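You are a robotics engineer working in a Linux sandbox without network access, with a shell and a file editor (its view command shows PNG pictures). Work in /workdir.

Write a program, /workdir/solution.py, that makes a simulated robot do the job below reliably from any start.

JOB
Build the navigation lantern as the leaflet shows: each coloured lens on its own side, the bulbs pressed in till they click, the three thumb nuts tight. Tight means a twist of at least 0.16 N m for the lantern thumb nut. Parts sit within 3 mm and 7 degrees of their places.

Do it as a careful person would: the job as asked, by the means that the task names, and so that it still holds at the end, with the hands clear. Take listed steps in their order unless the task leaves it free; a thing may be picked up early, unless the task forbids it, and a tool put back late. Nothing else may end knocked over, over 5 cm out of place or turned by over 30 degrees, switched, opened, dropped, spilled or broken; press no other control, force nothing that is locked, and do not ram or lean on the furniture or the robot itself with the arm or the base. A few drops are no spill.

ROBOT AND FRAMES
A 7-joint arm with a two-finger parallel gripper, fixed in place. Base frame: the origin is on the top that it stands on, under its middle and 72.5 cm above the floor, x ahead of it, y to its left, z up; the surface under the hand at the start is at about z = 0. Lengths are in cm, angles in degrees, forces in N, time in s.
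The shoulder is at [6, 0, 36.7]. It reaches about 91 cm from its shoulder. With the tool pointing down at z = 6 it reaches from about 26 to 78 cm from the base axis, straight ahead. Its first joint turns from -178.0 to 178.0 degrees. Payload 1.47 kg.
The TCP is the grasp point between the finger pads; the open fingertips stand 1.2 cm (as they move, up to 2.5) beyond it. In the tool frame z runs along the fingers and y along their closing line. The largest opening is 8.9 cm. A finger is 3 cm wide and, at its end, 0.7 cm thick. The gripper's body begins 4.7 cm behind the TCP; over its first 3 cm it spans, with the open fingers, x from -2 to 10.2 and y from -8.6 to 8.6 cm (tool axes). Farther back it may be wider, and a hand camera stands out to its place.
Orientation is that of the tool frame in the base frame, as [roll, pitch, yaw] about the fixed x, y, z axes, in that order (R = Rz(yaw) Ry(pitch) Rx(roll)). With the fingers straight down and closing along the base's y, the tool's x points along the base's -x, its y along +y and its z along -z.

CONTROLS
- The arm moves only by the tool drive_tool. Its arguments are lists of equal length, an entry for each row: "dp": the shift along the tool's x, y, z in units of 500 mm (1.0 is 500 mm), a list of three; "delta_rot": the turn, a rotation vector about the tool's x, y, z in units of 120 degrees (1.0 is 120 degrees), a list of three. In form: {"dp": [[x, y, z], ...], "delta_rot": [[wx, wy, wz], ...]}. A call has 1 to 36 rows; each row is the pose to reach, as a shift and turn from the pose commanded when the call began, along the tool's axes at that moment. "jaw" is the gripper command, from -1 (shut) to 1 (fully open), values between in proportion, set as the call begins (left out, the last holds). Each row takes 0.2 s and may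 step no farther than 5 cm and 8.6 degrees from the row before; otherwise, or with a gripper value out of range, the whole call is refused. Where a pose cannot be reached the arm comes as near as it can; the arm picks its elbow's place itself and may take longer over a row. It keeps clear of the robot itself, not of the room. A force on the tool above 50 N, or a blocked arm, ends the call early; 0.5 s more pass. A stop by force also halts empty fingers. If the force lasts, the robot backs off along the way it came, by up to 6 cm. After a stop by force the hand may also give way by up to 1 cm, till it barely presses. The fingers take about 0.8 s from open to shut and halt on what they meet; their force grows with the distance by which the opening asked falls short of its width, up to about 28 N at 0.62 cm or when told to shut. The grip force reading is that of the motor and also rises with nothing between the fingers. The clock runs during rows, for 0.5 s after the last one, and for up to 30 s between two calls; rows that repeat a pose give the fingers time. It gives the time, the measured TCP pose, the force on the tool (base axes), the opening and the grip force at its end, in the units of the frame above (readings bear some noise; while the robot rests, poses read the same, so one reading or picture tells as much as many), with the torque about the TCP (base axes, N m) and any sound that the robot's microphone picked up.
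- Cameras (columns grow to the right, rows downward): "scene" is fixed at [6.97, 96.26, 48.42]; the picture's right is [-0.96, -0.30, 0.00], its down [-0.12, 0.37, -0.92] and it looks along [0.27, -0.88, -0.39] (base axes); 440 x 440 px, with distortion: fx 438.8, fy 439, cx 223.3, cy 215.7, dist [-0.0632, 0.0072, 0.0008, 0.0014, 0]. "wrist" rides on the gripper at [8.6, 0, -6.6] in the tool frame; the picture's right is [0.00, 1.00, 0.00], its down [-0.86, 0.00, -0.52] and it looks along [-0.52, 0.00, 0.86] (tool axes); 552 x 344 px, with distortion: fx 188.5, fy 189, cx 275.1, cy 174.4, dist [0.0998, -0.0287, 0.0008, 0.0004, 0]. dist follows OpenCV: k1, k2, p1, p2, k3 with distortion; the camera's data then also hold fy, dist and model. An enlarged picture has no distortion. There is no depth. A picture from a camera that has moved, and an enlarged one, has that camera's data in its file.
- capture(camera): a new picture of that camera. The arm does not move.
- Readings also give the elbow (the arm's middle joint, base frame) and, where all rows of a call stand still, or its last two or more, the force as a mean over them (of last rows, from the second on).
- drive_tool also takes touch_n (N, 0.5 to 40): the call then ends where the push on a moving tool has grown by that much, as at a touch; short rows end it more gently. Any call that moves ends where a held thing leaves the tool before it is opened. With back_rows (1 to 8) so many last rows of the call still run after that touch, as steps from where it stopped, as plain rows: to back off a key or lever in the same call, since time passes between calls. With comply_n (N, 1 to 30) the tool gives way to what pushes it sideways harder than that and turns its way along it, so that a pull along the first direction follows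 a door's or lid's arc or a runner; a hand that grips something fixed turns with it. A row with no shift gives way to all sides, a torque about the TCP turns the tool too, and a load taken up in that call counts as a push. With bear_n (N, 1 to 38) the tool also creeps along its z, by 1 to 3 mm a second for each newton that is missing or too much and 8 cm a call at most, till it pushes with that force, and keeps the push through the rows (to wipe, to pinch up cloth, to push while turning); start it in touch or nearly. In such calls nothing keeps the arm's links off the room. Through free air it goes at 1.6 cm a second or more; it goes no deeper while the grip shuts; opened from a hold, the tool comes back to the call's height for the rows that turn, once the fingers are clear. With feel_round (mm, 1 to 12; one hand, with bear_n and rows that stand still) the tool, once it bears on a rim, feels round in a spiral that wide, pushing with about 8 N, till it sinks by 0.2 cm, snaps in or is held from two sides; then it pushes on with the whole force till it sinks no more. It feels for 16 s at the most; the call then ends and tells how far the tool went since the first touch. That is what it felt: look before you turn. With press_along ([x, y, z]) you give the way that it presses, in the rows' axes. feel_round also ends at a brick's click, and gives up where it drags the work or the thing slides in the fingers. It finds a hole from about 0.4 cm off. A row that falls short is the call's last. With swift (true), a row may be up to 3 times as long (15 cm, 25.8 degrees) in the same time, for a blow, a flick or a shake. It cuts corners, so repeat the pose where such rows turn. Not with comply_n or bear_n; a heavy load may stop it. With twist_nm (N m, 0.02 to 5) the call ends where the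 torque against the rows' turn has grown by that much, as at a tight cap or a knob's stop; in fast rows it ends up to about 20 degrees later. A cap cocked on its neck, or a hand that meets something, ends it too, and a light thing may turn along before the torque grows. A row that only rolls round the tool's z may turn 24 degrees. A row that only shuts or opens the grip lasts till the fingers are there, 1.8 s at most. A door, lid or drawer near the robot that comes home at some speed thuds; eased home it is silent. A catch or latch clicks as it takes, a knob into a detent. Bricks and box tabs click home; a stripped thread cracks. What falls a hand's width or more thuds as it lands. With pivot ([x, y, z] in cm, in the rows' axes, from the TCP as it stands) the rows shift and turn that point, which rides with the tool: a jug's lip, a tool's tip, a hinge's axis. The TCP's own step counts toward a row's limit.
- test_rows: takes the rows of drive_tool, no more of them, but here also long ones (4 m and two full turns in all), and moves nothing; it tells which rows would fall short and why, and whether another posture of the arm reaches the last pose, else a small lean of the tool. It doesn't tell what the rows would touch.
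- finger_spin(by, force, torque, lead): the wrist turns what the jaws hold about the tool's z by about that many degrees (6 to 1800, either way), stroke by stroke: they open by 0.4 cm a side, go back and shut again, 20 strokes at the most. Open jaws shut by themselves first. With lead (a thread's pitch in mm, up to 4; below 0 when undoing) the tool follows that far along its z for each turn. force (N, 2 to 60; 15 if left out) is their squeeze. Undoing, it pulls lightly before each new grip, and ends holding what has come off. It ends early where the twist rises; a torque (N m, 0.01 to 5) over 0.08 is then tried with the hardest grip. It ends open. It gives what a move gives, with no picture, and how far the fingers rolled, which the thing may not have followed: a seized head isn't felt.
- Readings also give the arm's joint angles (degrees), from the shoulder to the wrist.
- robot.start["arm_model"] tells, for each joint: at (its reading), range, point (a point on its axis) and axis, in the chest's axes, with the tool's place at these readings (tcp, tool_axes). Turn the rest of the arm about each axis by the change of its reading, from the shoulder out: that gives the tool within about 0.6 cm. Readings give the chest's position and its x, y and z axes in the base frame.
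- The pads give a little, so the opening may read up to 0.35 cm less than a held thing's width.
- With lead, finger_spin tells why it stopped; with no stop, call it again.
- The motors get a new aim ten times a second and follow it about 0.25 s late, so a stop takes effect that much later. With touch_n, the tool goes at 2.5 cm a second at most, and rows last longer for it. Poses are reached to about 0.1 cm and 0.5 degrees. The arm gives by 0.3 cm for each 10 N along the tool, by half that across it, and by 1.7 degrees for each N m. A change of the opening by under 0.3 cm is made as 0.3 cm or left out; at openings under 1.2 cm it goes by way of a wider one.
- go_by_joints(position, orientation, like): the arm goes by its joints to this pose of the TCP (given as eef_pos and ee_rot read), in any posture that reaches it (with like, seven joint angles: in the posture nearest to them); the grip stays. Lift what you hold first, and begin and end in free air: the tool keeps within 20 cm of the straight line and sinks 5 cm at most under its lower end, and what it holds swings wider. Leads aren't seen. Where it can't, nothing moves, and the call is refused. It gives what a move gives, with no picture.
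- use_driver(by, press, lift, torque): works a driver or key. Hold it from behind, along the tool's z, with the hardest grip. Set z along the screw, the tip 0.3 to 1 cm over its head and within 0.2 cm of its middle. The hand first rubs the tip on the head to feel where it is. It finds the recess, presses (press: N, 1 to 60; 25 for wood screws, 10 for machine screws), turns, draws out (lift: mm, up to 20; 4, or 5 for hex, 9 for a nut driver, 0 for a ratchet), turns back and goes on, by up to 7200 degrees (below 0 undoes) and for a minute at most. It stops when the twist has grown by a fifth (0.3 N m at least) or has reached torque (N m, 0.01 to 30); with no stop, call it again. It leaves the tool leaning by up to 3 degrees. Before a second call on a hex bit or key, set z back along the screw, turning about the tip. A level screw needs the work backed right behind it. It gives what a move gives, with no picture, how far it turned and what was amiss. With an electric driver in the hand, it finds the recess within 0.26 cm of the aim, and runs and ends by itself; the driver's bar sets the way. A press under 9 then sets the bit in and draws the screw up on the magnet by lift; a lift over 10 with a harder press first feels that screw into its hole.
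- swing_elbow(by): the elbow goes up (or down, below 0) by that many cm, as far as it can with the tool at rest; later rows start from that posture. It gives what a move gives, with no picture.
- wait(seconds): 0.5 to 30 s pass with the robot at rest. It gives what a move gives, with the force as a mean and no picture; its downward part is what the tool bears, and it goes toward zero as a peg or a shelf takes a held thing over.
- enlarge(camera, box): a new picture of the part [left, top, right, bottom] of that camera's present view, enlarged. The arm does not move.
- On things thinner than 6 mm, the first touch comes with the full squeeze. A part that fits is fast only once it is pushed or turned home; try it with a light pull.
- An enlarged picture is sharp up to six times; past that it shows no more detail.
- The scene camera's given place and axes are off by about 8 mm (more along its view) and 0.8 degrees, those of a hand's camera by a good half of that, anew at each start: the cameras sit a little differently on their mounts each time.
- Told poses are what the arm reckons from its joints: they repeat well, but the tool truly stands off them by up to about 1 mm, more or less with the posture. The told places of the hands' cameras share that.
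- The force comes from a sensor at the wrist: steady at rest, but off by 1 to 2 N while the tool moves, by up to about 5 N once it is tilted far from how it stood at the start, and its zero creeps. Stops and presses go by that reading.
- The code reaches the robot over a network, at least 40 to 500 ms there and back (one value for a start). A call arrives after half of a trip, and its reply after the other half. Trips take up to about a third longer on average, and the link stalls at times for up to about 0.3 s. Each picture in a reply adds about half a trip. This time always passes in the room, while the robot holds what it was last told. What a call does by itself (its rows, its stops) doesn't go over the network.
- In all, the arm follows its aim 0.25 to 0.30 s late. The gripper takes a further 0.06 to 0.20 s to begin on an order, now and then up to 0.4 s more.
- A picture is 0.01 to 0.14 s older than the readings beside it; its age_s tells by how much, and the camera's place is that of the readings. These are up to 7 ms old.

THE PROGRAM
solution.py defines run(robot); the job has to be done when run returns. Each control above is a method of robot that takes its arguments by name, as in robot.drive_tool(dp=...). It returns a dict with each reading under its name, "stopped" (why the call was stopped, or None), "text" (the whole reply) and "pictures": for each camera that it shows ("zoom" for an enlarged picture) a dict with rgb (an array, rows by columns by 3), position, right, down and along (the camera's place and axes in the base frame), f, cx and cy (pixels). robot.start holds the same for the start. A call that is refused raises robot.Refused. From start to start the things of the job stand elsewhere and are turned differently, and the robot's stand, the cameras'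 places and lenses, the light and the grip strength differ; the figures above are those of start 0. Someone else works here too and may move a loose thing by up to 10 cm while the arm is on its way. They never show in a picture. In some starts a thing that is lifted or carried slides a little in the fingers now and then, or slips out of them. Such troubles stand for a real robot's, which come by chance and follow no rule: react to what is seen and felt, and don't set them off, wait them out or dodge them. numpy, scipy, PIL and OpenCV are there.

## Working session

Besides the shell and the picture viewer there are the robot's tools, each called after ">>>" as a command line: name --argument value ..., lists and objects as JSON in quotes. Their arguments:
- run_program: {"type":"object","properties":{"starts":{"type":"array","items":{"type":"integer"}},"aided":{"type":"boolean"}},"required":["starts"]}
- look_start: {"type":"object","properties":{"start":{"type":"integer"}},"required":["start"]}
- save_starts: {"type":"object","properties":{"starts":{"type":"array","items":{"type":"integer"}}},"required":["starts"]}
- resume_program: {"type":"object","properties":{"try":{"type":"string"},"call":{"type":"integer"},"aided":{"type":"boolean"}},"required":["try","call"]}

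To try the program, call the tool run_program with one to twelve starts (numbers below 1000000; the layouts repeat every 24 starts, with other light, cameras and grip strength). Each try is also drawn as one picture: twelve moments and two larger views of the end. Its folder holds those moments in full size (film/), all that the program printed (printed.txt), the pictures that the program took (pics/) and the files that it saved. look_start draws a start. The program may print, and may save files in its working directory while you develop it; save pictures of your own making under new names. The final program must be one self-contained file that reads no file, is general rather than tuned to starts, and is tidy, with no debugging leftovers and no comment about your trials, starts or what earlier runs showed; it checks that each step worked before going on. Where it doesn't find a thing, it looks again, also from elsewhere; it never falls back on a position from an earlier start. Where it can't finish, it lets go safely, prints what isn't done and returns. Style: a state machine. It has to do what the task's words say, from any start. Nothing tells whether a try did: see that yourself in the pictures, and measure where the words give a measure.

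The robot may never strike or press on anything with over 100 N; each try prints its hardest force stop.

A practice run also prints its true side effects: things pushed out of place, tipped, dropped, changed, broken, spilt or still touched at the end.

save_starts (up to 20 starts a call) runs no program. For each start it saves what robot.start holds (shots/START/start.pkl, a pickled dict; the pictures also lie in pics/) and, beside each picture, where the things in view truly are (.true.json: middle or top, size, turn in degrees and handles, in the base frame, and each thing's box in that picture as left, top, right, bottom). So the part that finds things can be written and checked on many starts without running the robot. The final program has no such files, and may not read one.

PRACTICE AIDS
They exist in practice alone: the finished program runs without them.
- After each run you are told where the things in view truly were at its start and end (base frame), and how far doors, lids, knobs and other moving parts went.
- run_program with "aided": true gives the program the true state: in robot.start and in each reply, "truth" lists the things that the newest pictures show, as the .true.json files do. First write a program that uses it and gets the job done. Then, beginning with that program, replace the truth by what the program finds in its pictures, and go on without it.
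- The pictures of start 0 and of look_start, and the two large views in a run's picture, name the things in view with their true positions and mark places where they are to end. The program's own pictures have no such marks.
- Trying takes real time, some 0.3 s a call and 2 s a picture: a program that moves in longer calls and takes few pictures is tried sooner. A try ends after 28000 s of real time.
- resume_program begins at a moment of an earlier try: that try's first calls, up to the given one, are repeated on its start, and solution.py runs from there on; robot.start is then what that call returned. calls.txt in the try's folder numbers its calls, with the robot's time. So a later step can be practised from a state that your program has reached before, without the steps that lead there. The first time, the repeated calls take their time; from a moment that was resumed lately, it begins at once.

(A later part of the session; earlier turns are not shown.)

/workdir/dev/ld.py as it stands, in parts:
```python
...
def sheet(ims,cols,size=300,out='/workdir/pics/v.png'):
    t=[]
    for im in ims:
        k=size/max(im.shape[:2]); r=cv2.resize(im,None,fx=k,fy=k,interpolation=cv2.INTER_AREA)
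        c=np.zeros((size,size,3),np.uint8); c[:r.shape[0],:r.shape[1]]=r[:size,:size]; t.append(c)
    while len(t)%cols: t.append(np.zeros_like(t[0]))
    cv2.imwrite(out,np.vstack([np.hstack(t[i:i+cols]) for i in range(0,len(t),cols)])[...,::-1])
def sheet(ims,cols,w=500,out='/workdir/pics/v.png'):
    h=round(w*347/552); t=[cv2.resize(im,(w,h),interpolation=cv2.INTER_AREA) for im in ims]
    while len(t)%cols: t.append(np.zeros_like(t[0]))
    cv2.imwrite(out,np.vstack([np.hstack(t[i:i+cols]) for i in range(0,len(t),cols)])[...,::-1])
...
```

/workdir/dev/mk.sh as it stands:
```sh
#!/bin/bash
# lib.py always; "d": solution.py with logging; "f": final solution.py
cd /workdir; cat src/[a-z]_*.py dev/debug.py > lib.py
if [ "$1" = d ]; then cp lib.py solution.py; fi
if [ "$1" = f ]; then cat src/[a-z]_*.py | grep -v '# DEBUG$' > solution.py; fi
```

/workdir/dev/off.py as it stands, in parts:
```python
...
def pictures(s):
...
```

```bash
cd /workdir; cat src/f_fit.py src/g_motion.py src/h_scout.py
```

```text
# ---------------------------------------------------------------------------------------------------------- seeing

Outline = namedtuple('Outline', 'points pixels normals tints scale facing')


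def outline(edges, pose, picture, obstacles=None):
    """The edges that the picture should show: own points, pixels, outward normals, tints, pixels per cm.

    With them comes the number of edges that face the camera, whether they show or not.
    """
    points, face, side = apply(pose, edges[:, :3]), edges[:, 3:6] @ pose[:3, :3].T, edges[:, 6:9] @ pose[:3, :3].T
    view, marking = unit(picture.eye - points), edges[:, 12] > 0
    facing, siding = (face * view).sum(1), (side * view).sum(1)
    turned = np.flatnonzero(np.where(marking, facing > 0.25, facing * siding < 0))
    keep = turned[picture.shows(points[turned])]
    if obstacles and len(keep):
        keep = keep[~obstacles.hides(points[keep], picture.eye)]
    points, face, side = points[keep], face[keep], side[keep]
    pixels, depth = picture.project(points)
    normals = unit(picture.project(points + 0.01 * unit(np.cross(face, side)))[0] - pixels)[:, ::-1] * [1, -1]
    outward = picture.project(points + 0.01 * (side + face * ~marking[keep, None]))[0] - pixels
    normals *= np.sign((normals * outward).sum(1))[:, None]
    return Outline(edges[keep, :3], pixels, normals, edges[keep, 9:12], picture.f / depth, len(turned))


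def contrast(steps, tints):
    """How much the tint drops in steps of colour (edges x samples x 3); for the tint ANY, how large they are."""
    return np.where(tints.any(1)[:, None], np.einsum('nkc,nc->nk', steps, tints), norm(steps, axis=2) * 0.6)


def crossings(picture, seen, reach):
    """Colour steps across each edge, within the reach: their offsets in pixels, and strengths from 0 to 1."""
    stride = np.maximum(reach * seen.scale / 16, 0.7)[:, None]
    offsets = np.arange(-19, 20) * stride
    pixels = seen.pixels[:, None] + offsets[..., None] * seen.normals[:, None]
    along = seen.normals[:, None, ::-1] * [1.5, -1.5]
    colours = sum(picture.sample(pixels + k * along) for k in (-1, 0, 1)) / 3
    steps = contrast(-6 * gaussian_filter1d(colours, 1.5, axis=1, order=1, mode='nearest'), seen.tints)
    before, at, after = steps[:, :-2], steps[:, 1:-1], steps[:, 2:]
    peak = (at > before) & (at >= after) & (at > 0)
    fine = np.where(peak, (before - after) / np.minimum(2 * (before - 2 * at + after), -1e-9), 0)
    return offsets[:, 1:-1] + fine * stride, peak * at ** 2 / (at ** 2 + 0.15 ** 2)


def support(shape, pose, pictures, obstacles=None):
    """The share of the shape's edges that the pictures bear out."""
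    shares, needed = [], 1 if shape.grips else len(shape.edges) / 2
    for picture in pictures:
        seen = outline(shape.edges, pose, picture, obstacles)
        needed = max(needed, seen.facing * (0.25 if obstacles else 0.8))
        if len(seen.points):
            offsets, strengths = crossings(picture, seen, 0.0)
            width = np.maximum(0.06 * seen.scale, 1.2)[:, None]
            shares += list((strengths * np.exp(-0.5 * (offsets / width) ** 2)).max(1))
    return float(np.sum(shares) / max(len(shares), needed))


def fit(shape, pose, pictures, slack, reach=0.4, frame=None, obstacles=None, camera_slack=(0,) * 6):
    """The pose that lays the shape's edges best on those in the pictures.

    The slack tells how far the pose may be off, along and about the axes of the frame (by default the room's axes
    at the shape's middle). With a camera slack, the camera's correction is fitted as well.
    """
    frame = rigid(apply(pose, shape.middle)) if frame is None else frame
    camera, slack = pictures[0].camera, np.concatenate([slack, camera_slack])
    free, own, correction = np.flatnonzero(slack), inv(frame) @ pose, camera.correction

    def poses(change):
        return frame @ rigid(change[:3], change[3:6]) @ own, correction @ rigid(change[6:9], change[9:])

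    def shifts(change):
        at, corrected = poses(change)
        return np.concatenate([((picture.project(apply(at, seen.points), picture.told @ corrected)[0] - seen.pixels)
                                * seen.normals).sum(1) for picture, seen in views])

    change = np.zeros(12)
    for width in np.geomspace(reach, 0.04, 2 + max(0, round(2 * math.log(reach / 0.04)))):
        views = [(picture, outline(shape.edges, pose, picture, obstacles)) for picture in pictures]
        views = [(picture, seen) for picture, seen in views if len(seen.points)]
        if not views:
            break
        offsets, strengths = map(np.concatenate, zip(*[crossings(*view, 2.5 * width) for view in views]))
        scale = np.concatenate([seen.scale for _, seen in views])
        slope = np.stack([shifts(change + 0.01 * np.eye(12)[i]) * 100 for i in free], 1)
        spread_px, step = np.maximum(width * scale, 1.0)[:, None], np.zeros(len(free))
        for _ in range(4):
            belief = strengths * np.exp(-0.5 * ((offsets - (slope @ step)[:, None]) / spread_px) ** 2)
            belief /= belief.sum(1, keepdims=True) + 0.1
            weight = 1 / (np.maximum(0.05 * scale, 1.0) ** 2 + spread_px[:, 0] ** 2)
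            step = np.linalg.solve(
                slope.T @ (slope * (weight * belief.sum(1))[:, None]) + np.diag(slack[free] ** -2.0),
                slope.T @ (weight * (belief * offsets).sum(1)) - change[free] / slack[free] ** 2)
        change[free] += step
        pose, camera.correction = poses(change)
    return pose


def scan(shape, poses, picture, grain, span):
    """Slides each pose over a level grid, span to either side; gives (score, pose) at the best place of each."""
    ticks = np.arange(-round(span / grain), round(span / grain) + 1) * grain
    grid = np.stack([*np.meshgrid(ticks, ticks), np.zeros((len(ticks),) * 2)], -1).reshape(-1, 3)
    found, blurred = [], None
    for pose in poses:
        seen = outline(shape.edges, pose, picture)
        if len(seen.points) < max(10, 0.4 * seen.facing):
            continue
        some = np.linspace(0, len(seen.points) - 1, min(len(seen.points), 90)).astype(int)
        width = max(0.75 * grain * seen.scale.mean(), 1.0)
        blurred = cv2.GaussianBlur(picture.log, None, 0.5 * width) if blurred is None else blurred
        pixels = picture.project(apply(pose, seen.points[some])[:, None] + grid)[0]
        across = width * seen.normals[some, None]
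        steps = contrast(picture.sample(pixels - across, blurred) - picture.sample(pixels + across, blurred),
                         seen.tints[some])
        scores = (steps / (abs(steps) + 0.3)).mean(0)
        found.append((scores.max(), rigid(grid[scores.argmax()]) @ pose))
    return sorted(found, key=lambda item: -item[0])


def patches(shape, picture, known):
    """Where the picture shows patches of the shape's paint and size beside the known things: (weight, spot)."""
    paint, cell = shape.paint, min(shape.paint.size / 5, 0.5)
    red, green, blue = cv2.split(cv2.GaussianBlur(picture.log, None, 0.7))
    painted = cv2.inRange(cv2.merge([red - green, green - blue, green]), paint.low, paint.high)
    for cloud in [STAND] + [thing.cloud for thing in known]:
        pixels, depth = picture.project(cloud[::3])
        if depth.min() > 1:
            cv2.fillConvexPoly(painted, cv2.convexHull(pixels.round().astype(np.int32)), 0)
    corners = np.clip(picture.on_level(picture.size * CORNERS[:4, 1:], 0.0), *WORKSPACE)
    xs, ys = [np.arange(low, high + cell, cell) for low, high in zip(corners.min(0)[:2], corners.max(0))]
    spots = np.stack(np.broadcast_arrays(xs, ys[:, None], paint.height), -1)
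    seen = cv2.remap(painted, picture.project(spots)[0].astype(np.float32), None, cv2.INTER_LINEAR) / np.float32(255)
    size = paint.size / cell
    heap = cv2.GaussianBlur(seen, None, 0.6 * size, borderType=cv2.BORDER_CONSTANT)
    heap -= 0.7 * cv2.GaussianBlur(seen, None, 1.5 * size, borderType=cv2.BORDER_CONSTANT)
    tops = (heap == cv2.dilate(heap, np.ones((int(size) * 2 + 1,) * 2))) & (heap > 0.06)
    return [patch for patch, shown in zip(zip(heap[tops], spots[tops]), picture.shows(spots[tops])) if shown]


def locate(shape, spot, pictures, obstacles, span=None):
    """The likeliest pose of the shape near the spot, whichever way it lies, and the support for it."""
    grain, scenery = max(0.2, shape.radius / 22), not shape.grips
    foot = spot * [1, 1, 0] + (0 if scenery else obstacles.floor(spot)) * UP
    step = math.degrees(1.6 * grain / shape.radius)
    tried = []
    for rest in shape.rests:
        angles = [0] if shape.round and abs(rest[2, 2]) > 0.99 else np.arange(0, 360, step)
        poses, limit = [shape.lying(spin(angle) @ rest, foot) for angle in angles], len(tried) + 4
        for _, pose in scan(shape, poses, pictures[0], grain, span or 0.6 + 0.4 * shape.radius):
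            if len(tried) < limit and all(unlikeness(shape, pose, other) > 4 * grain for other in tried[limit - 4:]):
                tried.append(pose)
    slack = (2, 2, 0.05, 0, 0, 5) if scenery else (1, 1, 1, 15, 15, 15) if len(pictures) > 1 else (1, 1, 0.4, 6, 6, 10)
    poses = [fit(shape, pose, pictures, slack, 2.5 * grain) for pose in tried]
    return max([(support(shape, pose, pictures), pose) for pose in poses], key=lambda item: item[0], default=(0, None))


def unlikeness(shape, a, b):
    """How far the shape's farthest point lies from where it would be in the other pose."""
    ends = np.outer([shape.cloud[:, 2].min(), shape.cloud[:, 2].max()], UP) if shape.round else shape.cloud[::23]
    return min(norm(apply(a @ turn, ends) - apply(b, ends), axis=1).max() for turn in shape.alike)


# --------------------------------------------------------------------------------------------------------- motion

Held = namedtuple('Held', 'thing pose grip')


class Mover:
    """Moves the hand through free air, clear of the known things."""

    def __init__(self, arm, camera, things):
        self.arm, self.chain, self.camera, self.things = arm, arm.chain, camera, things
        self.held = None

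    def obstacles(self, *left_out):
        left_out += (self.held.thing,) if self.held else ()
        return Obstacles([thing for thing in self.things if thing not in left_out])

    def room(self, obstacles, pose, joints):
        """The clearance of the arm, the hand and what it holds."""
        room = min(obstacles.hand_room(pose, self.arm.opening, self.arm.opening),
                   obstacles.link_room(self.chain, joints))
        if self.held and room > 0:
            room = min(room, obstacles.distance(apply(pose @ self.held.pose, self.held.thing.shape.cloud[::3])).min())
        return room

    def raised(self, joints, height):
        """The joints for the nearest pose in easy reach that is at least so high."""
        pose = self.chain.forward(joints[None])[0][0]
        if pose[2, 3] > height - 0.5:
            return joints
        outward = unit((pose[:3, 3] - 20 * pose[:3, 2] - self.chain.shoulder) * [1, 1, 0])
        poses = [rigid((height - pose[2, 3]) * UP + k * outward) @ pose for k in (0, 1.5, -2, 3, 5, -5, 8, 12, -10)]
        options, strain = self.chain.postures(poses, joints)
        return options[np.argmin(strain + 0.4 * np.arange(len(poses)))] if np.isfinite(strain).any() else joints

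    def sweep(self, stops):
        """Joints at short steps along the straight ways from stop to stop."""
        path = [stops[0]]
        for a, b in zip(stops, stops[1:]):
            poses = self.chain.forward(np.linspace(a, b, 13))[0]
            distance, angle = 12 * np.max([gap(*pair) for pair in zip(poses, poses[1:])], 0)
            path += list(np.linspace(a, b, 2 * math.ceil(max(distance / 4.2, angle / 7) - 0.02) + 1)[1:])

    def clear_way(self, start, end, obstacles):
        """The poses along the lowest way between two postures that leaves room, less of it only near its ends."""
        ends = self.chain.forward(np.array([start, end]))[0]
        rooms = np.array([self.room(obstacles, *at) for at in zip(ends, (start, end))])
        lowest = 0 if gap(*ends)[0] < 5 else np.clip(ends[1, 2, 3], 14, 22)
        for height in [lowest] + [height for height in (18, 22, 26, 31, 37, 44) if height > lowest]:
            joints = self.sweep([start, self.raised(start, height), self.raised(end, height), end])
            poses = self.chain.forward(joints)[0]
            needed = (rooms - 0.15 + 0.1 * norm(poses[:, None, :3, 3] - ends[:, :3, 3], axis=2)).min(1)
            if all(self.room(obstacles, *at) > min(room, 1.5) for *at, room in zip(poses, joints, needed)):
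                return list(poses[2::2])
        raise Setback('no clear way for the arm')

    def travel(self, goal):
        """Goes to a pose in free air."""
        start, end = self.chain.postures([self.arm.aim, goal])[0]
        start[6] += 360 * round((self.arm.joints[6] - start[6]) / 360)
        arrived = self.arm.drive(self.clear_way(start, end, self.obstacles())[:-1] + [goal])
        if not arrived and 'out of reach' not in self.arm.text:
            raise Setback('the arm was stopped on its way')
        if not arrived or abs(self.arm.joints - end).max() > 25:
            DEBUG.say('travel', arrived, self.arm.joints.round(), end.round())  # DEBUG
            if not (goal[2, 3] > 12 and self.arm.settle(goal, end) or arrived):
                raise Setback('the arm could not follow its way')

    def look_from(self, point, distance=26.0, slant=15.0, sight=(20, 0), unlike=(), ignoring=()):
        """Takes the camera to where it sees the point, about so far from the vertical, and not as from unlike.

        The sight tells how far the line of sight is off the tool's axis: toward the fingers, and sideways.
        """
        back = apply(roll(sight[1]) @ pitch(-sight[0]), -UP)
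        options = []
        for heading, lean, reach in itertools.product(range(0, 360, 15), range(-30, 60, 10), (1, 1.25)):
            turn = spin(heading) @ DOWN @ pitch(lean)
            toward = apply(turn, back)
            if all(angle_between(toward, eye - point) > 30 for eye in unlike):
                eye = point + reach * distance * toward
                options.append((rigid(eye - apply(turn, self.camera.mount[:3, 3])) @ turn,
                                abs(angle_between(toward, UP) - slant) / 25 + 3 * (reach - 1), eye))
        joints, strain = self.chain.postures([pose for pose, _, _ in options])
        costs = strain + [cost for _, cost, _ in options] + abs(joints - self.arm.joints).max(1) / 100
        obstacles, screens = self.obstacles(), self.obstacles(*ignoring)
        spots = point + 0.8 * np.vstack([np.eye(3), -np.eye(3)[:2]])
        lowest, best = np.inf, None
        for i in np.argsort(costs):
            if costs[i] >= lowest:
                break
            cost = costs[i] + 4 * screens.hides(spots, options[i][2]).mean()
            if cost < lowest and self.room(obstacles, options[i][0], joints[i]) > 2:
                lowest, best = cost, options[i][0]
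        if best is None:
            raise Setback('no place to look from')
        self.travel(best)


# ---------------------------------------------------------------------------------------------------------- scout

STOCK = {DECK: 1, TOP: 1, RED_LENS: 1, GREEN_LENS: 1, BULB: 4, NUT: 3, ROUND_LENS: 1, WHITE_LENS: 1, SCREEN: 3}
CALIBRATION_VIEWS = [(32, 0, (20, 0)), (20, 25, (32, 0)), (22, 30, (0, 30)), (44, 30, (30, 0)), (22, 30, (0, -30)),
                     (19, 10, (15, 0)), (26, 42, (20, 0))]
ANYWAY = (1, 1, 1, 10, 10, 10)
LEVEL = (1, 1, 0.03, 0, 0, 5)


class Scout:
    """Finds the things, and keeps their poses up to date."""

    def __init__(self, mover):
        self.mover, self.arm, self.camera, self.things = mover, mover.arm, mover.camera, mover.things
        self.searches = 0

    def all(self, *shapes):
        return [thing for thing in self.things if thing.shape in shapes]

    def missing(self):
        return [shape for shape, count in STOCK.items() if len(self.all(shape)) < count]

    def overview(self, azimuths):
        """Wide pictures from high above the table."""
        pictures = []
        for azimuth in azimuths:
            pose = rigid(self.arm.chain.shoulder * [1, 1, 0] + polar(42, azimuth, 45)) @ spin(azimuth) @ DOWN @ pitch(30)
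            if not self.arm.settle(pose, self.arm.chain.postures(pose)[0][0]):
                self.mover.travel(pose)
            pictures.append(self.camera.shoot(apply(pose @ self.camera.mount, 40 * UP), 100))
        return pictures

    def survey(self):
        """Finds the leaflet, the base and the boards, calibrates the camera, and looks over both boards."""
        self.arm.drive([shift(z=max(0.0, 40 - self.arm.aim[2, 3])) @ self.arm.aim])
        self.things.clear()
        pictures, needed = [], [LEAFLET, BASE, PARTS_BOARD, LENS_BOARD]
        for azimuths in ((-50, 0, 50), (90, 25, -25, -90)):
            pictures += self.overview(azimuths)
            needed = [shape for shape in needed if not self.find_scenery(shape, pictures)]
            if not needed:
                break
        else:
            raise Setback('no sight of the ' + needed[0].name)
        self.calibrate(self.all(BASE)[0])
        self.find_scenery(BRUSH, pictures)
        parts, lenses = self.all(PARTS_BOARD) + self.all(LENS_BOARD)
        if parts.pose[:3, 0] @ lenses.pose[:3, 0] < 0:
            lenses.pose = lenses.pose @ spin(180)
        for thing in self.all(LEAFLET, PARTS_BOARD, LENS_BOARD):
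            thing.pose = fit(thing.shape, thing.pose, pictures, LEVEL, 1.0)
        self.search(lenses.middle, [TOP, RED_LENS, GREEN_LENS, ROUND_LENS, WHITE_LENS])
        self.search(parts.middle, [DECK, BULB, NUT, SCREEN])

    def find_scenery(self, shape, pictures):
        """Looks for a large thing that stands on the table, and tells if it was there."""
        found = [locate(shape, spot, [picture] + [other for other in pictures if other is not picture], None)
                 for picture in pictures for spot in likeliest(patches(shape, picture, self.things), 2)]
        score, pose = max(found, key=lambda item: item[0], default=(0, None))
        DEBUG.note('scenery', shape, pose, pictures, score)  # DEBUG
        if score > (0.5 if shape in (PARTS_BOARD, LENS_BOARD) else 0.38):
            self.things.append(Thing(shape, pose))
            return True
        return False

    def calibrate(self, base):
        """Fits the camera's place on the hand, with the base's pose, to varied views of the sockets."""
        pictures = []
        for distance, slant, sight in CALIBRATION_VIEWS:
            point = apply(base.pose, SOCKET_TOP * UP)
            self.mover.look_from(point, distance, slant, sight, [seen.eye for seen in pictures[-2:]], [base])
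            if not pictures:
                base.pose = locate(BASE, point, [self.camera.shoot(point, 13)], None)[1]
            pictures.append(self.camera.shoot(point, 5))
        for reach in (0.8, 0.3, 0.1):
            base.pose = fit(SOCKETS, shift(z=-base.pose[2, 3]) @ base.pose, pictures, (2, 2, 0.05, 0, 0, 5), reach,
                            camera_slack=(0.5, 0.5, 0.5, 0.7, 0.7, 0.7))
        scores = [support(SOCKETS, base.pose, [picture]) for picture in pictures]
        DEBUG.note('calibrated', SOCKETS, base.pose, pictures, *scores, self.camera.correction)  # DEBUG
        if sorted(scores)[1] < 0.5:
            self.camera.correction = np.eye(4)
            raise Setback('the views of the base do not agree')

    def search(self, point, shapes, slant=0.0):
        """Looks over the table around the point for missing parts of these shapes."""
        self.mover.look_from(point, 38, slant, ignoring=self.things)
        tiles = [self.camera.shoot(point + [x, y, 1], 14) for x in (-12, 12) for y in (-12, 12)]
        for board in self.all(PARTS_BOARD, LENS_BOARD):
            if norm(board.middle - point) < 12:
                board.pose = fit(board.shape, board.pose, tiles, LEVEL, 1.0)
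        if not self.all(BRUSH):
            self.find_scenery(BRUSH, tiles)
        for shape in [shape for shape in STOCK if shape in shapes]:
            known = [thing for thing in self.things if not thing.shape.slab]
            spots = self.berths(shape) + likeliest([patch for tile in tiles for patch in patches(shape, tile, known)], 7)
            for spot in spots:
                if (shape in self.missing() and any(tile.shows(spot) for tile in tiles)
                        and all(norm((other.middle - spot)[:2]) > 1.4 for other in self.all(shape))):
                    self.examine(shape, spot)

    def berths(self, shape):
        """The spots on the parts board that are made for the shape."""
        spots = {BULB: CUPS, SCREEN: HOLDERS}.get(shape, [])
        return [apply(self.all(PARTS_BOARD)[0].pose, (x, y, BOARD_TOP + shape.middle[2])) for x, y in spots]

    def examine(self, shape, spot):
        """Adds a thing of that shape if an enlarged picture shows one at the spot."""
        picture = self.camera.shoot(spot, 1.3 * shape.radius + 1.5)
        score, pose = locate(shape, spot, [picture], self.mover.obstacles())
        DEBUG.note('examine', shape, pose, [picture], score)  # DEBUG
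        if score > 0.6:
            thing = Thing(shape, shape.standard(pose))
            if all(norm(other.middle - thing.middle) > 1.2 for other in self.things):
                self.things.append(thing)

    def hunt(self, shape, last_seen):
        """Looks for a missing part: where one was last seen, then all over the table, from ever other sides."""
        boards = self.all(PARTS_BOARD, LENS_BOARD)
        points = [board.middle for board in boards[::1 if shape in (DECK, BULB, NUT, SCREEN) else -1]]
        points += [apply(board.pose, (x, y, 0)) for board in boards for x in (16, -16) for y in (-20, 20)]
        for point in last_seen + points:
            self.searches += 1
            count = len(self.all(shape))
            try:
                self.search(point * [1, 1, 0], [other for other in self.missing() if other is not SCREEN] + [shape],
                            (25, 0, 35)[self.searches % 3])
            except Setback as setback:
                print('Could not look there:', setback)
            if len(self.all(shape)) > count:
                return
        raise Setback('no sight of a ' + shape.name)

    def views(self, point, radius, slants, ignoring):
        """Close pictures of a place from different sides."""
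        pictures = []
        sight = (0, 0) if self.mover.held else (20, 0)
        for slant in slants:
            self.mover.look_from(point, 25, slant, sight, [picture.eye for picture in pictures], ignoring)
            pictures.append(self.camera.shoot(point, radius))
        return pictures

    def inspect(self, thing):
        """Measures a loose part from two sides; forgets it if it is not there."""
        shape = thing.shape
        pictures = self.views(thing.middle, 1.2 * shape.radius + 1.5, (15, 30), [thing])
        obstacles = self.mover.obstacles(thing)
        poses = [locate(shape, thing.middle, pictures, obstacles)[1], thing.pose]
        poses = [fit(shape, pose, pictures, ANYWAY, 0.15, obstacles=obstacles) for pose in poses if pose is not None]
        score, pose = max([(min(support(shape, pose, [picture], obstacles) for picture in pictures), pose)
                           for pose in poses], key=lambda item: item[0])
        DEBUG.note('inspect', shape, pose, pictures, score)  # DEBUG
        if score < 0.45:
            self.things.remove(thing)
            return False
        thing.pose = shape.standard(turned_by_holes(shape, pose, pictures) if shape in (DECK, TOP) else pose)
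        return True


def likeliest(found, count):
    """The spots of the weightiest patches, but none twice."""
    spots = []
    for _, spot in sorted(found, key=lambda patch: -patch[0]):
        if all(norm(spot - other) > 1.2 for other in spots):
            spots.append(spot)
    return spots[:count]


def turned_by_holes(shape, pose, pictures):
    """The pose of a disc with its holes where the pictures show them."""
    holes = Shape('holes', [shape.cloud], [shape.edges[(shape.edges[:, 2] == 0.5) & (shape.edges[:, 12] > 0)]],
                  shape.paint)
    poses = [pose for _, pose in scan(holes, [pose @ spin(angle) for angle in range(360)], pictures[0], 0.15, 0)[:30:3]]
    poses = [fit(holes, pose, pictures, (0, 0, 0, 0, 0, 3), 0.2, frame=pose) for pose in poses]
    pose = max(poses, key=lambda pose: support(holes, pose, pictures))
    DEBUG.note('holes', shape, pose, pictures, support(holes, pose, pictures))  # DEBUG
    return fit(shape, pose, pictures, ANYWAY, 0.08)
```

```bash
cd /workdir; cat src/i_plan.py dev/debug.py dev/off.py dev/ld.py dev/collect.py
```

```text
# -------------------------------------------------------------------------------------------------------- planning

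# Goals: poses for a part and their costs, how far the tool may lean there, and from how high it must come down.
Goals = namedtuple('Goals', 'poses costs lean rise')
# A move: a grasp (the tool's pose in the part's frame), the grip that it takes, and the goal.
Move = namedtuple('Move', 'grasp grip goal')

APPROACH = 4.5
MOST_LEAN = 62.0


def jaw_room(grip):
    """The opening with which the fingers come to a grip and leave it."""
    return max(grip.width + 0.85, 1.3)


def lifted(pose, height):
    """The tool's pose, or poses, moved up along the pads."""
    closing = pose[..., :3, 1]
    pose = pose.copy()
    pose[..., :3, 3] += height * unit(UP - closing * closing[..., 2:])
    return pose


def leaning(poses):
    return angle_between(poses[..., :3, 2], -UP)


@functools.lru_cache(None)
def all_grasps(shape):
    """Every grasp of a shape, its grip's number and its cost: each grip, leaning any way, anywhere on the pads."""
    leans = np.array([pitch(lean) for lean in range(0, 360, 10)])
    spots = list(itertools.product((0, 0.55, -0.55, 1.05, -1.05), (1, 0.7, 0.35)))
    grasps, numbers, costs = [], [], []
    for (number, grip), sign in itertools.product(enumerate(shape.grips), (1, -1)):
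        along = -UP if grip.closing[2] == 0 else polar(1, 0)
        frame = shift(*grip.point)
        frame[:3, :3] = np.column_stack([np.cross(sign * grip.closing, along), sign * grip.closing, along])
        for side, share in spots:
            grasps.append(frame @ leans @ shift(side, 0, share * grip.depth - tip_reach(grip.width)))
            numbers += [number] * len(leans)
            costs += [grip.cost + 0.5 * abs(side) + 2 * (1 - share)] * len(leans)
    return np.concatenate(grasps), np.array(numbers), np.array(costs)


class Planner:
    """Chooses how to grasp a part and where to take it."""

    def __init__(self, mover, scout):
        self.mover, self.chain, self.scout = mover, mover.chain, scout

    def plan(self, thing, seats):
        """A move to a seat; else to where the part stands well; else to where it can be stood up next."""
        move = self.pair(thing, seats) or self.pair(thing, self.parking(thing))
        if move or thing.shape is SCREEN:
            return move
        for rest, heading in itertools.product(thing.shape.rests[1:2], range(0, 360, 45)):
            move = self.pair(thing, self.parking(thing, spin(heading) @ rest))
            if move:
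                parked = Thing(thing.shape, move.goal)
                if self.pair(parked, self.parking(thing), instead_of=thing):
                    return move
        return None

    def parking(self, thing, turn=None):
        """Free places on the boards where the part can be set down: upright, unless a turn is given."""
        shape, boards = thing.shape, self.scout.all(PARTS_BOARD, LENS_BOARD)
        if shape is SCREEN:
            others = [other.middle for other in self.scout.all(SCREEN) if other is not thing]
            poses = [rigid(berth - shape.middle[2] * UP) @ spin(bearing(boards[0].pose[:3, 1]) + angle)
                     for berth in self.scout.berths(SCREEN) for angle in (0, 180)
                     if all(norm(berth - other) > 3 for other in others)]
            return Goals(np.reshape(poses, (-1, 4, 4)), np.array([awkwardness(pose[:3, 3]) for pose in poses]),
                         MOST_LEAN, APPROACH)
        obstacles, inside = self.mover.obstacles(thing), 12.5 - min(shape.radius, 5)
        spots = np.concatenate([apply(board.pose, block((-inside, inside), (-inside, inside), (BOARD_TOP,) * 2, 2.0))
                                for board in boards])
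        rooms = obstacles.tree.query(spots + 0.8 * UP)[0] - shape.radius
        costs = np.where(rooms > 0.6, awkwardness(spots) - np.minimum(rooms, 6) / 5, np.inf)
        chosen = likeliest([(-cost, spot) for cost, spot in zip(costs, spots) if np.isfinite(cost)], 16)[::4]
        turns = [spin(heading) for heading in range(0, 360, 20)] if turn is None else [turn]
        drops = (0, 0.45) if shape is NUT else (0,)
        options = [(shape.lying(turn, spot + drop * UP), 0.2 * rank + 3 * drop)
                   for rank, spot in enumerate(chosen) for turn in turns for drop in drops]
        return Goals(np.reshape([pose for pose, _ in options], (-1, 4, 4)), np.array([cost for _, cost in options]),
                     MOST_LEAN, APPROACH)

    def pair(self, thing, goals, instead_of=None):
        """The best move that picks the part up and takes it to one of the goals, if there is one."""
        if not len(goals.poses):
            return None
        grasps, numbers, costs = all_grasps(thing.shape)
        picks = thing.pose @ grasps
        end_leans = np.degrees(np.arccos(np.clip(-grasps[:, :3, 2] @ goals.poses[:, 2, :3].T, -1, 1))).min(1)
        costs = costs + (leaning(picks) / 40) ** 2 + (end_leans / 40) ** 2 + 3 * abs(picks[:, 2, 1])
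        chosen = np.flatnonzero((leaning(picks) < MOST_LEAN) & (end_leans < goals.lean) & (abs(picks[:, 2, 1]) < 0.7))
        if not len(chosen):
            return None
        joints, strain = self.reach(picks[chosen], APPROACH)
        others = self.mover.obstacles(thing, instead_of)
        around = Obstacles(others.things + [thing])
        lowest, best, tries = np.inf, None, 0
        for k in np.argsort(costs[chosen] + strain):
            grasp, grip, cost = grasps[chosen[k]], thing.shape.grips[numbers[chosen[k]]], costs[chosen[k]] + strain[k]
            if cost >= lowest or tries > (40 if best else 400):
                break
            opening = jaw_room(grip)
            cost += self.crowding(around, picks[chosen[k]], joints[k], opening - 0.1, opening, APPROACH)
            if cost < lowest:
                tries += 1
                extra, goal = self.placing(grasp, grip, goals, others)
                if cost + extra < lowest:
                    lowest, best = cost + extra, Move(grasp, grip, goal)
        return best

    def placing(self, grasp, grip, goals, obstacles):
        """The goal that is best reached with this grasp, and its cost."""
        ends = goals.poses @ grasp
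        chosen = np.flatnonzero(leaning(ends) < goals.lean)
        lowest, best = np.inf, None
        if len(chosen):
            joints, strain = self.reach(ends[chosen], goals.rise)
            costs = goals.costs[chosen] + strain
            for k in np.argsort(costs)[:30]:
                if costs[k] >= lowest:
                    break
                cost = costs[k] + self.crowding(obstacles, ends[chosen[k]], joints[k], grip.width, jaw_room(grip),
                                                goals.rise)
                if cost < lowest:
                    lowest, best = cost, goals.poses[chosen[k]]
        return lowest, best

    def reach(self, poses, rise):
        """The joints for the poses, and the strain there or above them, whichever is greater."""
        joints, strain = self.chain.postures(np.concatenate([poses, lifted(poses, rise)]))
        return joints[:len(poses)], strain.reshape(2, -1).max(0)

    def crowding(self, obstacles, pose, joints, narrow, wide, rise):
        """A cost for how near the hand comes to anything on its way down to the pose: infinite if it touches."""
        room = 0.4
        for height in [0, 0.7] + list(np.arange(1.5, rise + 0.7, 1.5)):
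            room = min(room, obstacles.hand_room(lifted(pose, height), narrow, wide, 0.4))
            if room < 0:
                return np.inf
        return 2.5 * (0.4 - room) if obstacles.link_room(self.chain, joints) > 0.5 else np.inf


def awkwardness(points):
    """How far the points are from the middle of the arm's reach."""
    return abs(norm(points[..., :2] - [6, 0], axis=-1) - 42) / 20


class DEBUG:
    import pickle, time
    count, trace, clock, t0, quiet = 0, [], 0, time.time(), False

    @classmethod
    def number(c):
        c.count += 1
        return c.count - 1

    @classmethod
    def fmt(c, v):
        if isinstance(v, np.ndarray) and v.shape == (4, 4):
            return '(%.2f %.2f %.2f|h%.1f t%.1f)' % (*v[:3, 3], bearing(v[:3, 0]), angle_between(v[:3, 2], UP))
        if isinstance(v, np.ndarray):
            return '[' + ' '.join('%.3g' % (round(x, 2) + 0) for x in v.ravel()) + ']'
        return '%.2f' % v if isinstance(v, float) else str(v)

    @classmethod
    def say(c, *a):
        if not c.quiet:
            with open('log.txt', 'a') as f:
                f.write('%d/%d ' % (c.clock, c.time.time() - c.t0) + ' '.join(map(c.fmt, a)) + '\n')

    @classmethod
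    def note(c, label, shape, pose, pictures, *a):
        if c.quiet:
            return
        c.say('#%d' % len(c.trace), label, shape.name, pose, *a)
        c.trace.append((label, shape.name, pose, [(p.number, p.told, p.f, p.centre, p.tool, p.opening) for p in pictures], pictures[0].camera.correction))
        c.pickle.dump(c.trace, open('trace.pkl', 'wb'))

    @classmethod
    def reply(c, r):
        c.clock = r.get('clock', c.clock)
        known = ('clock', 'eef_pos', 'ee_rot', 'ft_force', 'wrist_torque', 'opening', 'gripper_force', 'joint angles', 'elbow', 'chest', 'mean force', 'picture', 'text', 'arm_model', 'truth')
        odd = [(k + ': ' + str(v))[:150] for k, v in r.items() if not k.startswith(known) and v is not None]
        if odd:
            c.say('   >', np.array(r['eef_pos']), 'F', np.array(r['ft_force']), 'op', r['opening'], *odd)
import sys; sys.path.insert(0,'/workdir/dev')
from ld import *
from lib import *
import time
np.set_printoptions(suppress=True,linewidth=200,precision=3)
class Cam: pass
def pictures(s):
    data,truth,mount=load(s)
    cam=Cam(); cam.correction=np.eye(4)
    M=np.mean([inv(d['tool'])@told_pose(d['shot']) for d in data],0); cam.mount=rigid(M[:3,3],turn_of(M))
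    out=[]
    for d in data:
        shot=dict(d['shot'],rgb=rgb(d)); p=Picture(shot,cam,told_pose(shot)@inv(cam.mount),d['opening']); p.rgb=shot['rgb']; p.tag=d['tag']; out.append(p)
    f=f'/workdir/dev/cal{s}.pkl'
    if os.path.exists(f): cam.correction,cam.base=pickle.load(open(f,'rb'))
    return cam,out,truth
def draw(pic,items,k=1,crop=None):
    im=cv2.resize(pic.rgb,None,fx=k,fy=k,interpolation=cv2.INTER_CUBIC) if k!=1 else pic.rgb.copy()
    for shape,pose in items:
        for p in outline(shape.edges,pose,pic).pixels:
            x,y=np.round((p+0.5)*k-0.5).astype(int); im[max(y,0):y+1+(k>1),max(x,0):x+1+(k>1)]=(255,0,255)
    return im
def tri(*obs):
    A=np.zeros((3,3));b=np.zeros(3)
    for p,px in obs:
        d=unit(p.pose[:3,:3]@np.r_[(np.array(px)-p.centre)/p.f,1]); M=np.eye(3)-np.outer(d,d); A+=M; b+=M@p.eye
    return np.linalg.solve(A,b)
def ortho(p,frame,xs,ys,k):
    X,Y=np.meshgrid(np.arange(*xs,1/k),np.arange(*ys,1/k)); px=p.project(apply(frame,np.stack([X,Y,0*X],-1)))[0].astype(np.float32)
    return cv2.remap(p.rgb,px,None,cv2.INTER_CUBIC)
NAMES={'lantern base':BASE,'lantern bulb':BULB,'light screen':SCREEN,'red port lens':RED_LENS,'green starboard lens':GREEN_LENS,'white stern lens':WHITE_LENS,'middle deck':DECK,'round anchor lens':ROUND_LENS,'lantern top':TOP,'lantern thumb nut':NUT}
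DEBUG.quiet=True
import sys,pickle,glob,os
sys.path.insert(0,'/workdir')
import numpy as np, cv2
def load(s):
    f=sorted(glob.glob(f'/workdir/runs/*_start{s}/data.pkl'))[-1]
    data,truth,mount=pickle.load(open(f,'rb'))
    return data,truth,mount
def rgb(d): return cv2.imdecode(d['shot']['rgb'],1)
def sheet(ims,cols,size=300,out='/workdir/pics/v.png'):
    t=[]
    for im in ims:
        k=size/max(im.shape[:2]); r=cv2.resize(im,None,fx=k,fy=k,interpolation=cv2.INTER_AREA)
        c=np.zeros((size,size,3),np.uint8); c[:r.shape[0],:r.shape[1]]=r[:size,:size]; t.append(c)
    while len(t)%cols: t.append(np.zeros_like(t[0]))
    cv2.imwrite(out,np.vstack([np.hstack(t[i:i+cols]) for i in range(0,len(t),cols)])[...,::-1])
def sheet(ims,cols,w=500,out='/workdir/pics/v.png'):
    h=round(w*347/552); t=[cv2.resize(im,(w,h),interpolation=cv2.INTER_AREA) for im in ims]
    while len(t)%cols: t.append(np.zeros_like(t[0]))
    cv2.imwrite(out,np.vstack([np.hstack(t[i:i+cols]) for i in range(0,len(t),cols)])[...,::-1])
STARTS=[0,1,2,3,4,6,8,11,17]

import pickle, time
NAMES={'lantern base':BASE,'lens board':LENS_BOARD,'bulb board':PARTS_BOARD,'lantern bulb':BULB,'light screen':SCREEN,'red port lens':RED_LENS,'green starboard lens':GREEN_LENS,'white stern lens':WHITE_LENS,'middle deck':DECK,'round anchor lens':ROUND_LENS,'lantern top':TOP,'lantern thumb nut':NUT,'leaflet':LEAFLET}
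def run(robot):
    t0=time.time()
    arm=Arm(robot); cam=Camera(robot,arm); things=[]; mv=Mover(arm,cam,things); data=[]; truth=[]
    def note(r):
        for t in r.get('truth',[]):
            old=[o for o in truth if o['name']==t['name'] and norm(np.subtract(o['centre'],t['centre']))<1.2]
            if old: old[0].update(t)
            else: truth.append(dict(t))
    orig=robot.enlarge
    class R:
        def enlarge(s,**k):
            r=orig(**k); note(r); data.append(dict(keys=list(r.keys()),text=r['text'][:300],tag=tag,shot=r['pictures']['zoom'],tool=arm.pose,opening=arm.opening)); return r
    cam.robot=R(); note(robot.start)
    arm.drive([rigid((0,0,42-arm.pose[2,3]))@arm.pose])
    for az in (0,-55,55):
        g=rigid(np.array([6,0,0])+polar(38,az,45))@spin(az)@DOWN@pitch(20)
        q=arm.chain.postures(g)[0][0]; assert arm.settle(g,q)
        tag='high'; cam.shoot(apply(g@cam.mount,(0,0,40)),100)
    find=lambda n:[t for t in truth if t['name']==n]
    b=find('lantern base')[0]; B=np.array(b['centre'][:2]+[0]); things.append(Thing(BASE,rigid(B)@spin(b['yaw']-90)))
    sc=find('light screen'); P=rigid(list(np.mean([t['centre'][:2] for t in sc],0))+[0])@spin(sc[0]['yaw']+90)@shift(11,-0.5)
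    things.append(Thing(LEAFLET,P@shift(19.5,26)))
    print(len(sc),'screens',P[:2,3].round(1))
    eyes=[]
    for slant,d in ((0,34),(25,27),(25,27),(25,27),(10,27)):
        try: mv.look_from(B+[0,0,4],d,slant,eyes,things[:1])
        except Setback as e: print(e); continue
        tag='base'; eyes.append(cam.shoot(B+[0,0,3],11.5).eye); tag='rings'; cam.shoot(B+[0,0,4.6],5)
    for n,c in (('parts board',P[:3,3]),('lens board',apply(P,(0,52,0)))):
        eyes=[]
        for slant in (0,25):
            try: mv.look_from(c,38,slant,eyes)
            except Setback as e: print(n,e); continue
            tag=n; eyes.append(cam.shoot(c,24).eye)
            tag=n+' tile'
            for dx,dy in itertools.product((-11,11),repeat=2): cam.shoot(c+[dx,dy,1],13)
    parts=[t for t in truth if t['name'] in NAMES and NAMES[t['name']].radius<8]
    for t in sorted(parts,key=lambda t:t['centre'][1]):
        if t['name']=='light screen' and t is not find('light screen')[0]: continue
        c=np.array(t['centre']); eyes=[]
        for slant in (15,30):
            try: mv.look_from(c,27,slant,eyes)
            except Setback as e: print(t['name'],e); continue
            tag=(t['name'],t['centre']); eyes.append(cam.shoot(c,NAMES[t['name']].radius+2).eye)
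    for d in data: d['shot']['rgb']=cv2.imencode('.png',d['shot']['rgb'])[1]
    pickle.dump((data,truth,cam.mount),open('data.pkl','wb'))
    print(len(data),'pictures',len(truth),'things',round(time.time()-t0),'s')
```

View /workdir/start0/pics/000_scene.png

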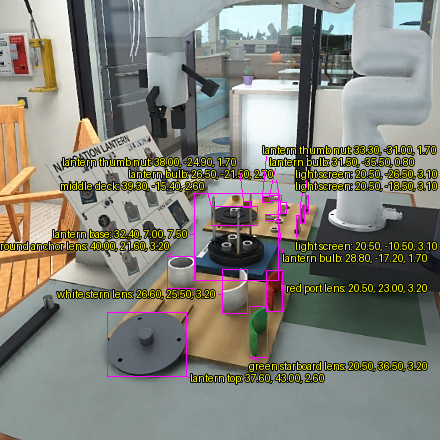

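```bash
cd /workdir; dev/mk.sh; cat > dev/t1.py <<'E'
from off import *
ims=[]
for s in (0,3):
    cam,pics,truth=pictures(s)
    ps=[p for p in pics if p.tag=='base']
    ims+=[p.rgb for p in ps[1:3]]
print([i.shape for i in ims])
sheet(ims,2,700)
E
cd dev; OMP_NUM_THREADS=1 python t1.py; ls ../runs ../runs/017*
```

```text
[(347, 552, 3), (347, 552, 3), (347, 552, 3), (347, 552, 3)]
../runs:
002_start1
004_start0
005_start0
006_start0
007_start0
008_start0
009_start0
010_start20
011_start20
012_start0
013_start0
013_start2
013_start9
014_start0
015_start0
016_start0
017_start0
018_start17
019_start0
020_start1
020_start11
020_start17
020_start2
020_start3
020_start4
020_start6
020_start8

../runs/017_start0:
calls.txt
film
film.png
n0.pkl
n1.pkl
n2.pkl
n3.pkl
n4.pkl
pics
printed.txt
solution.py
```

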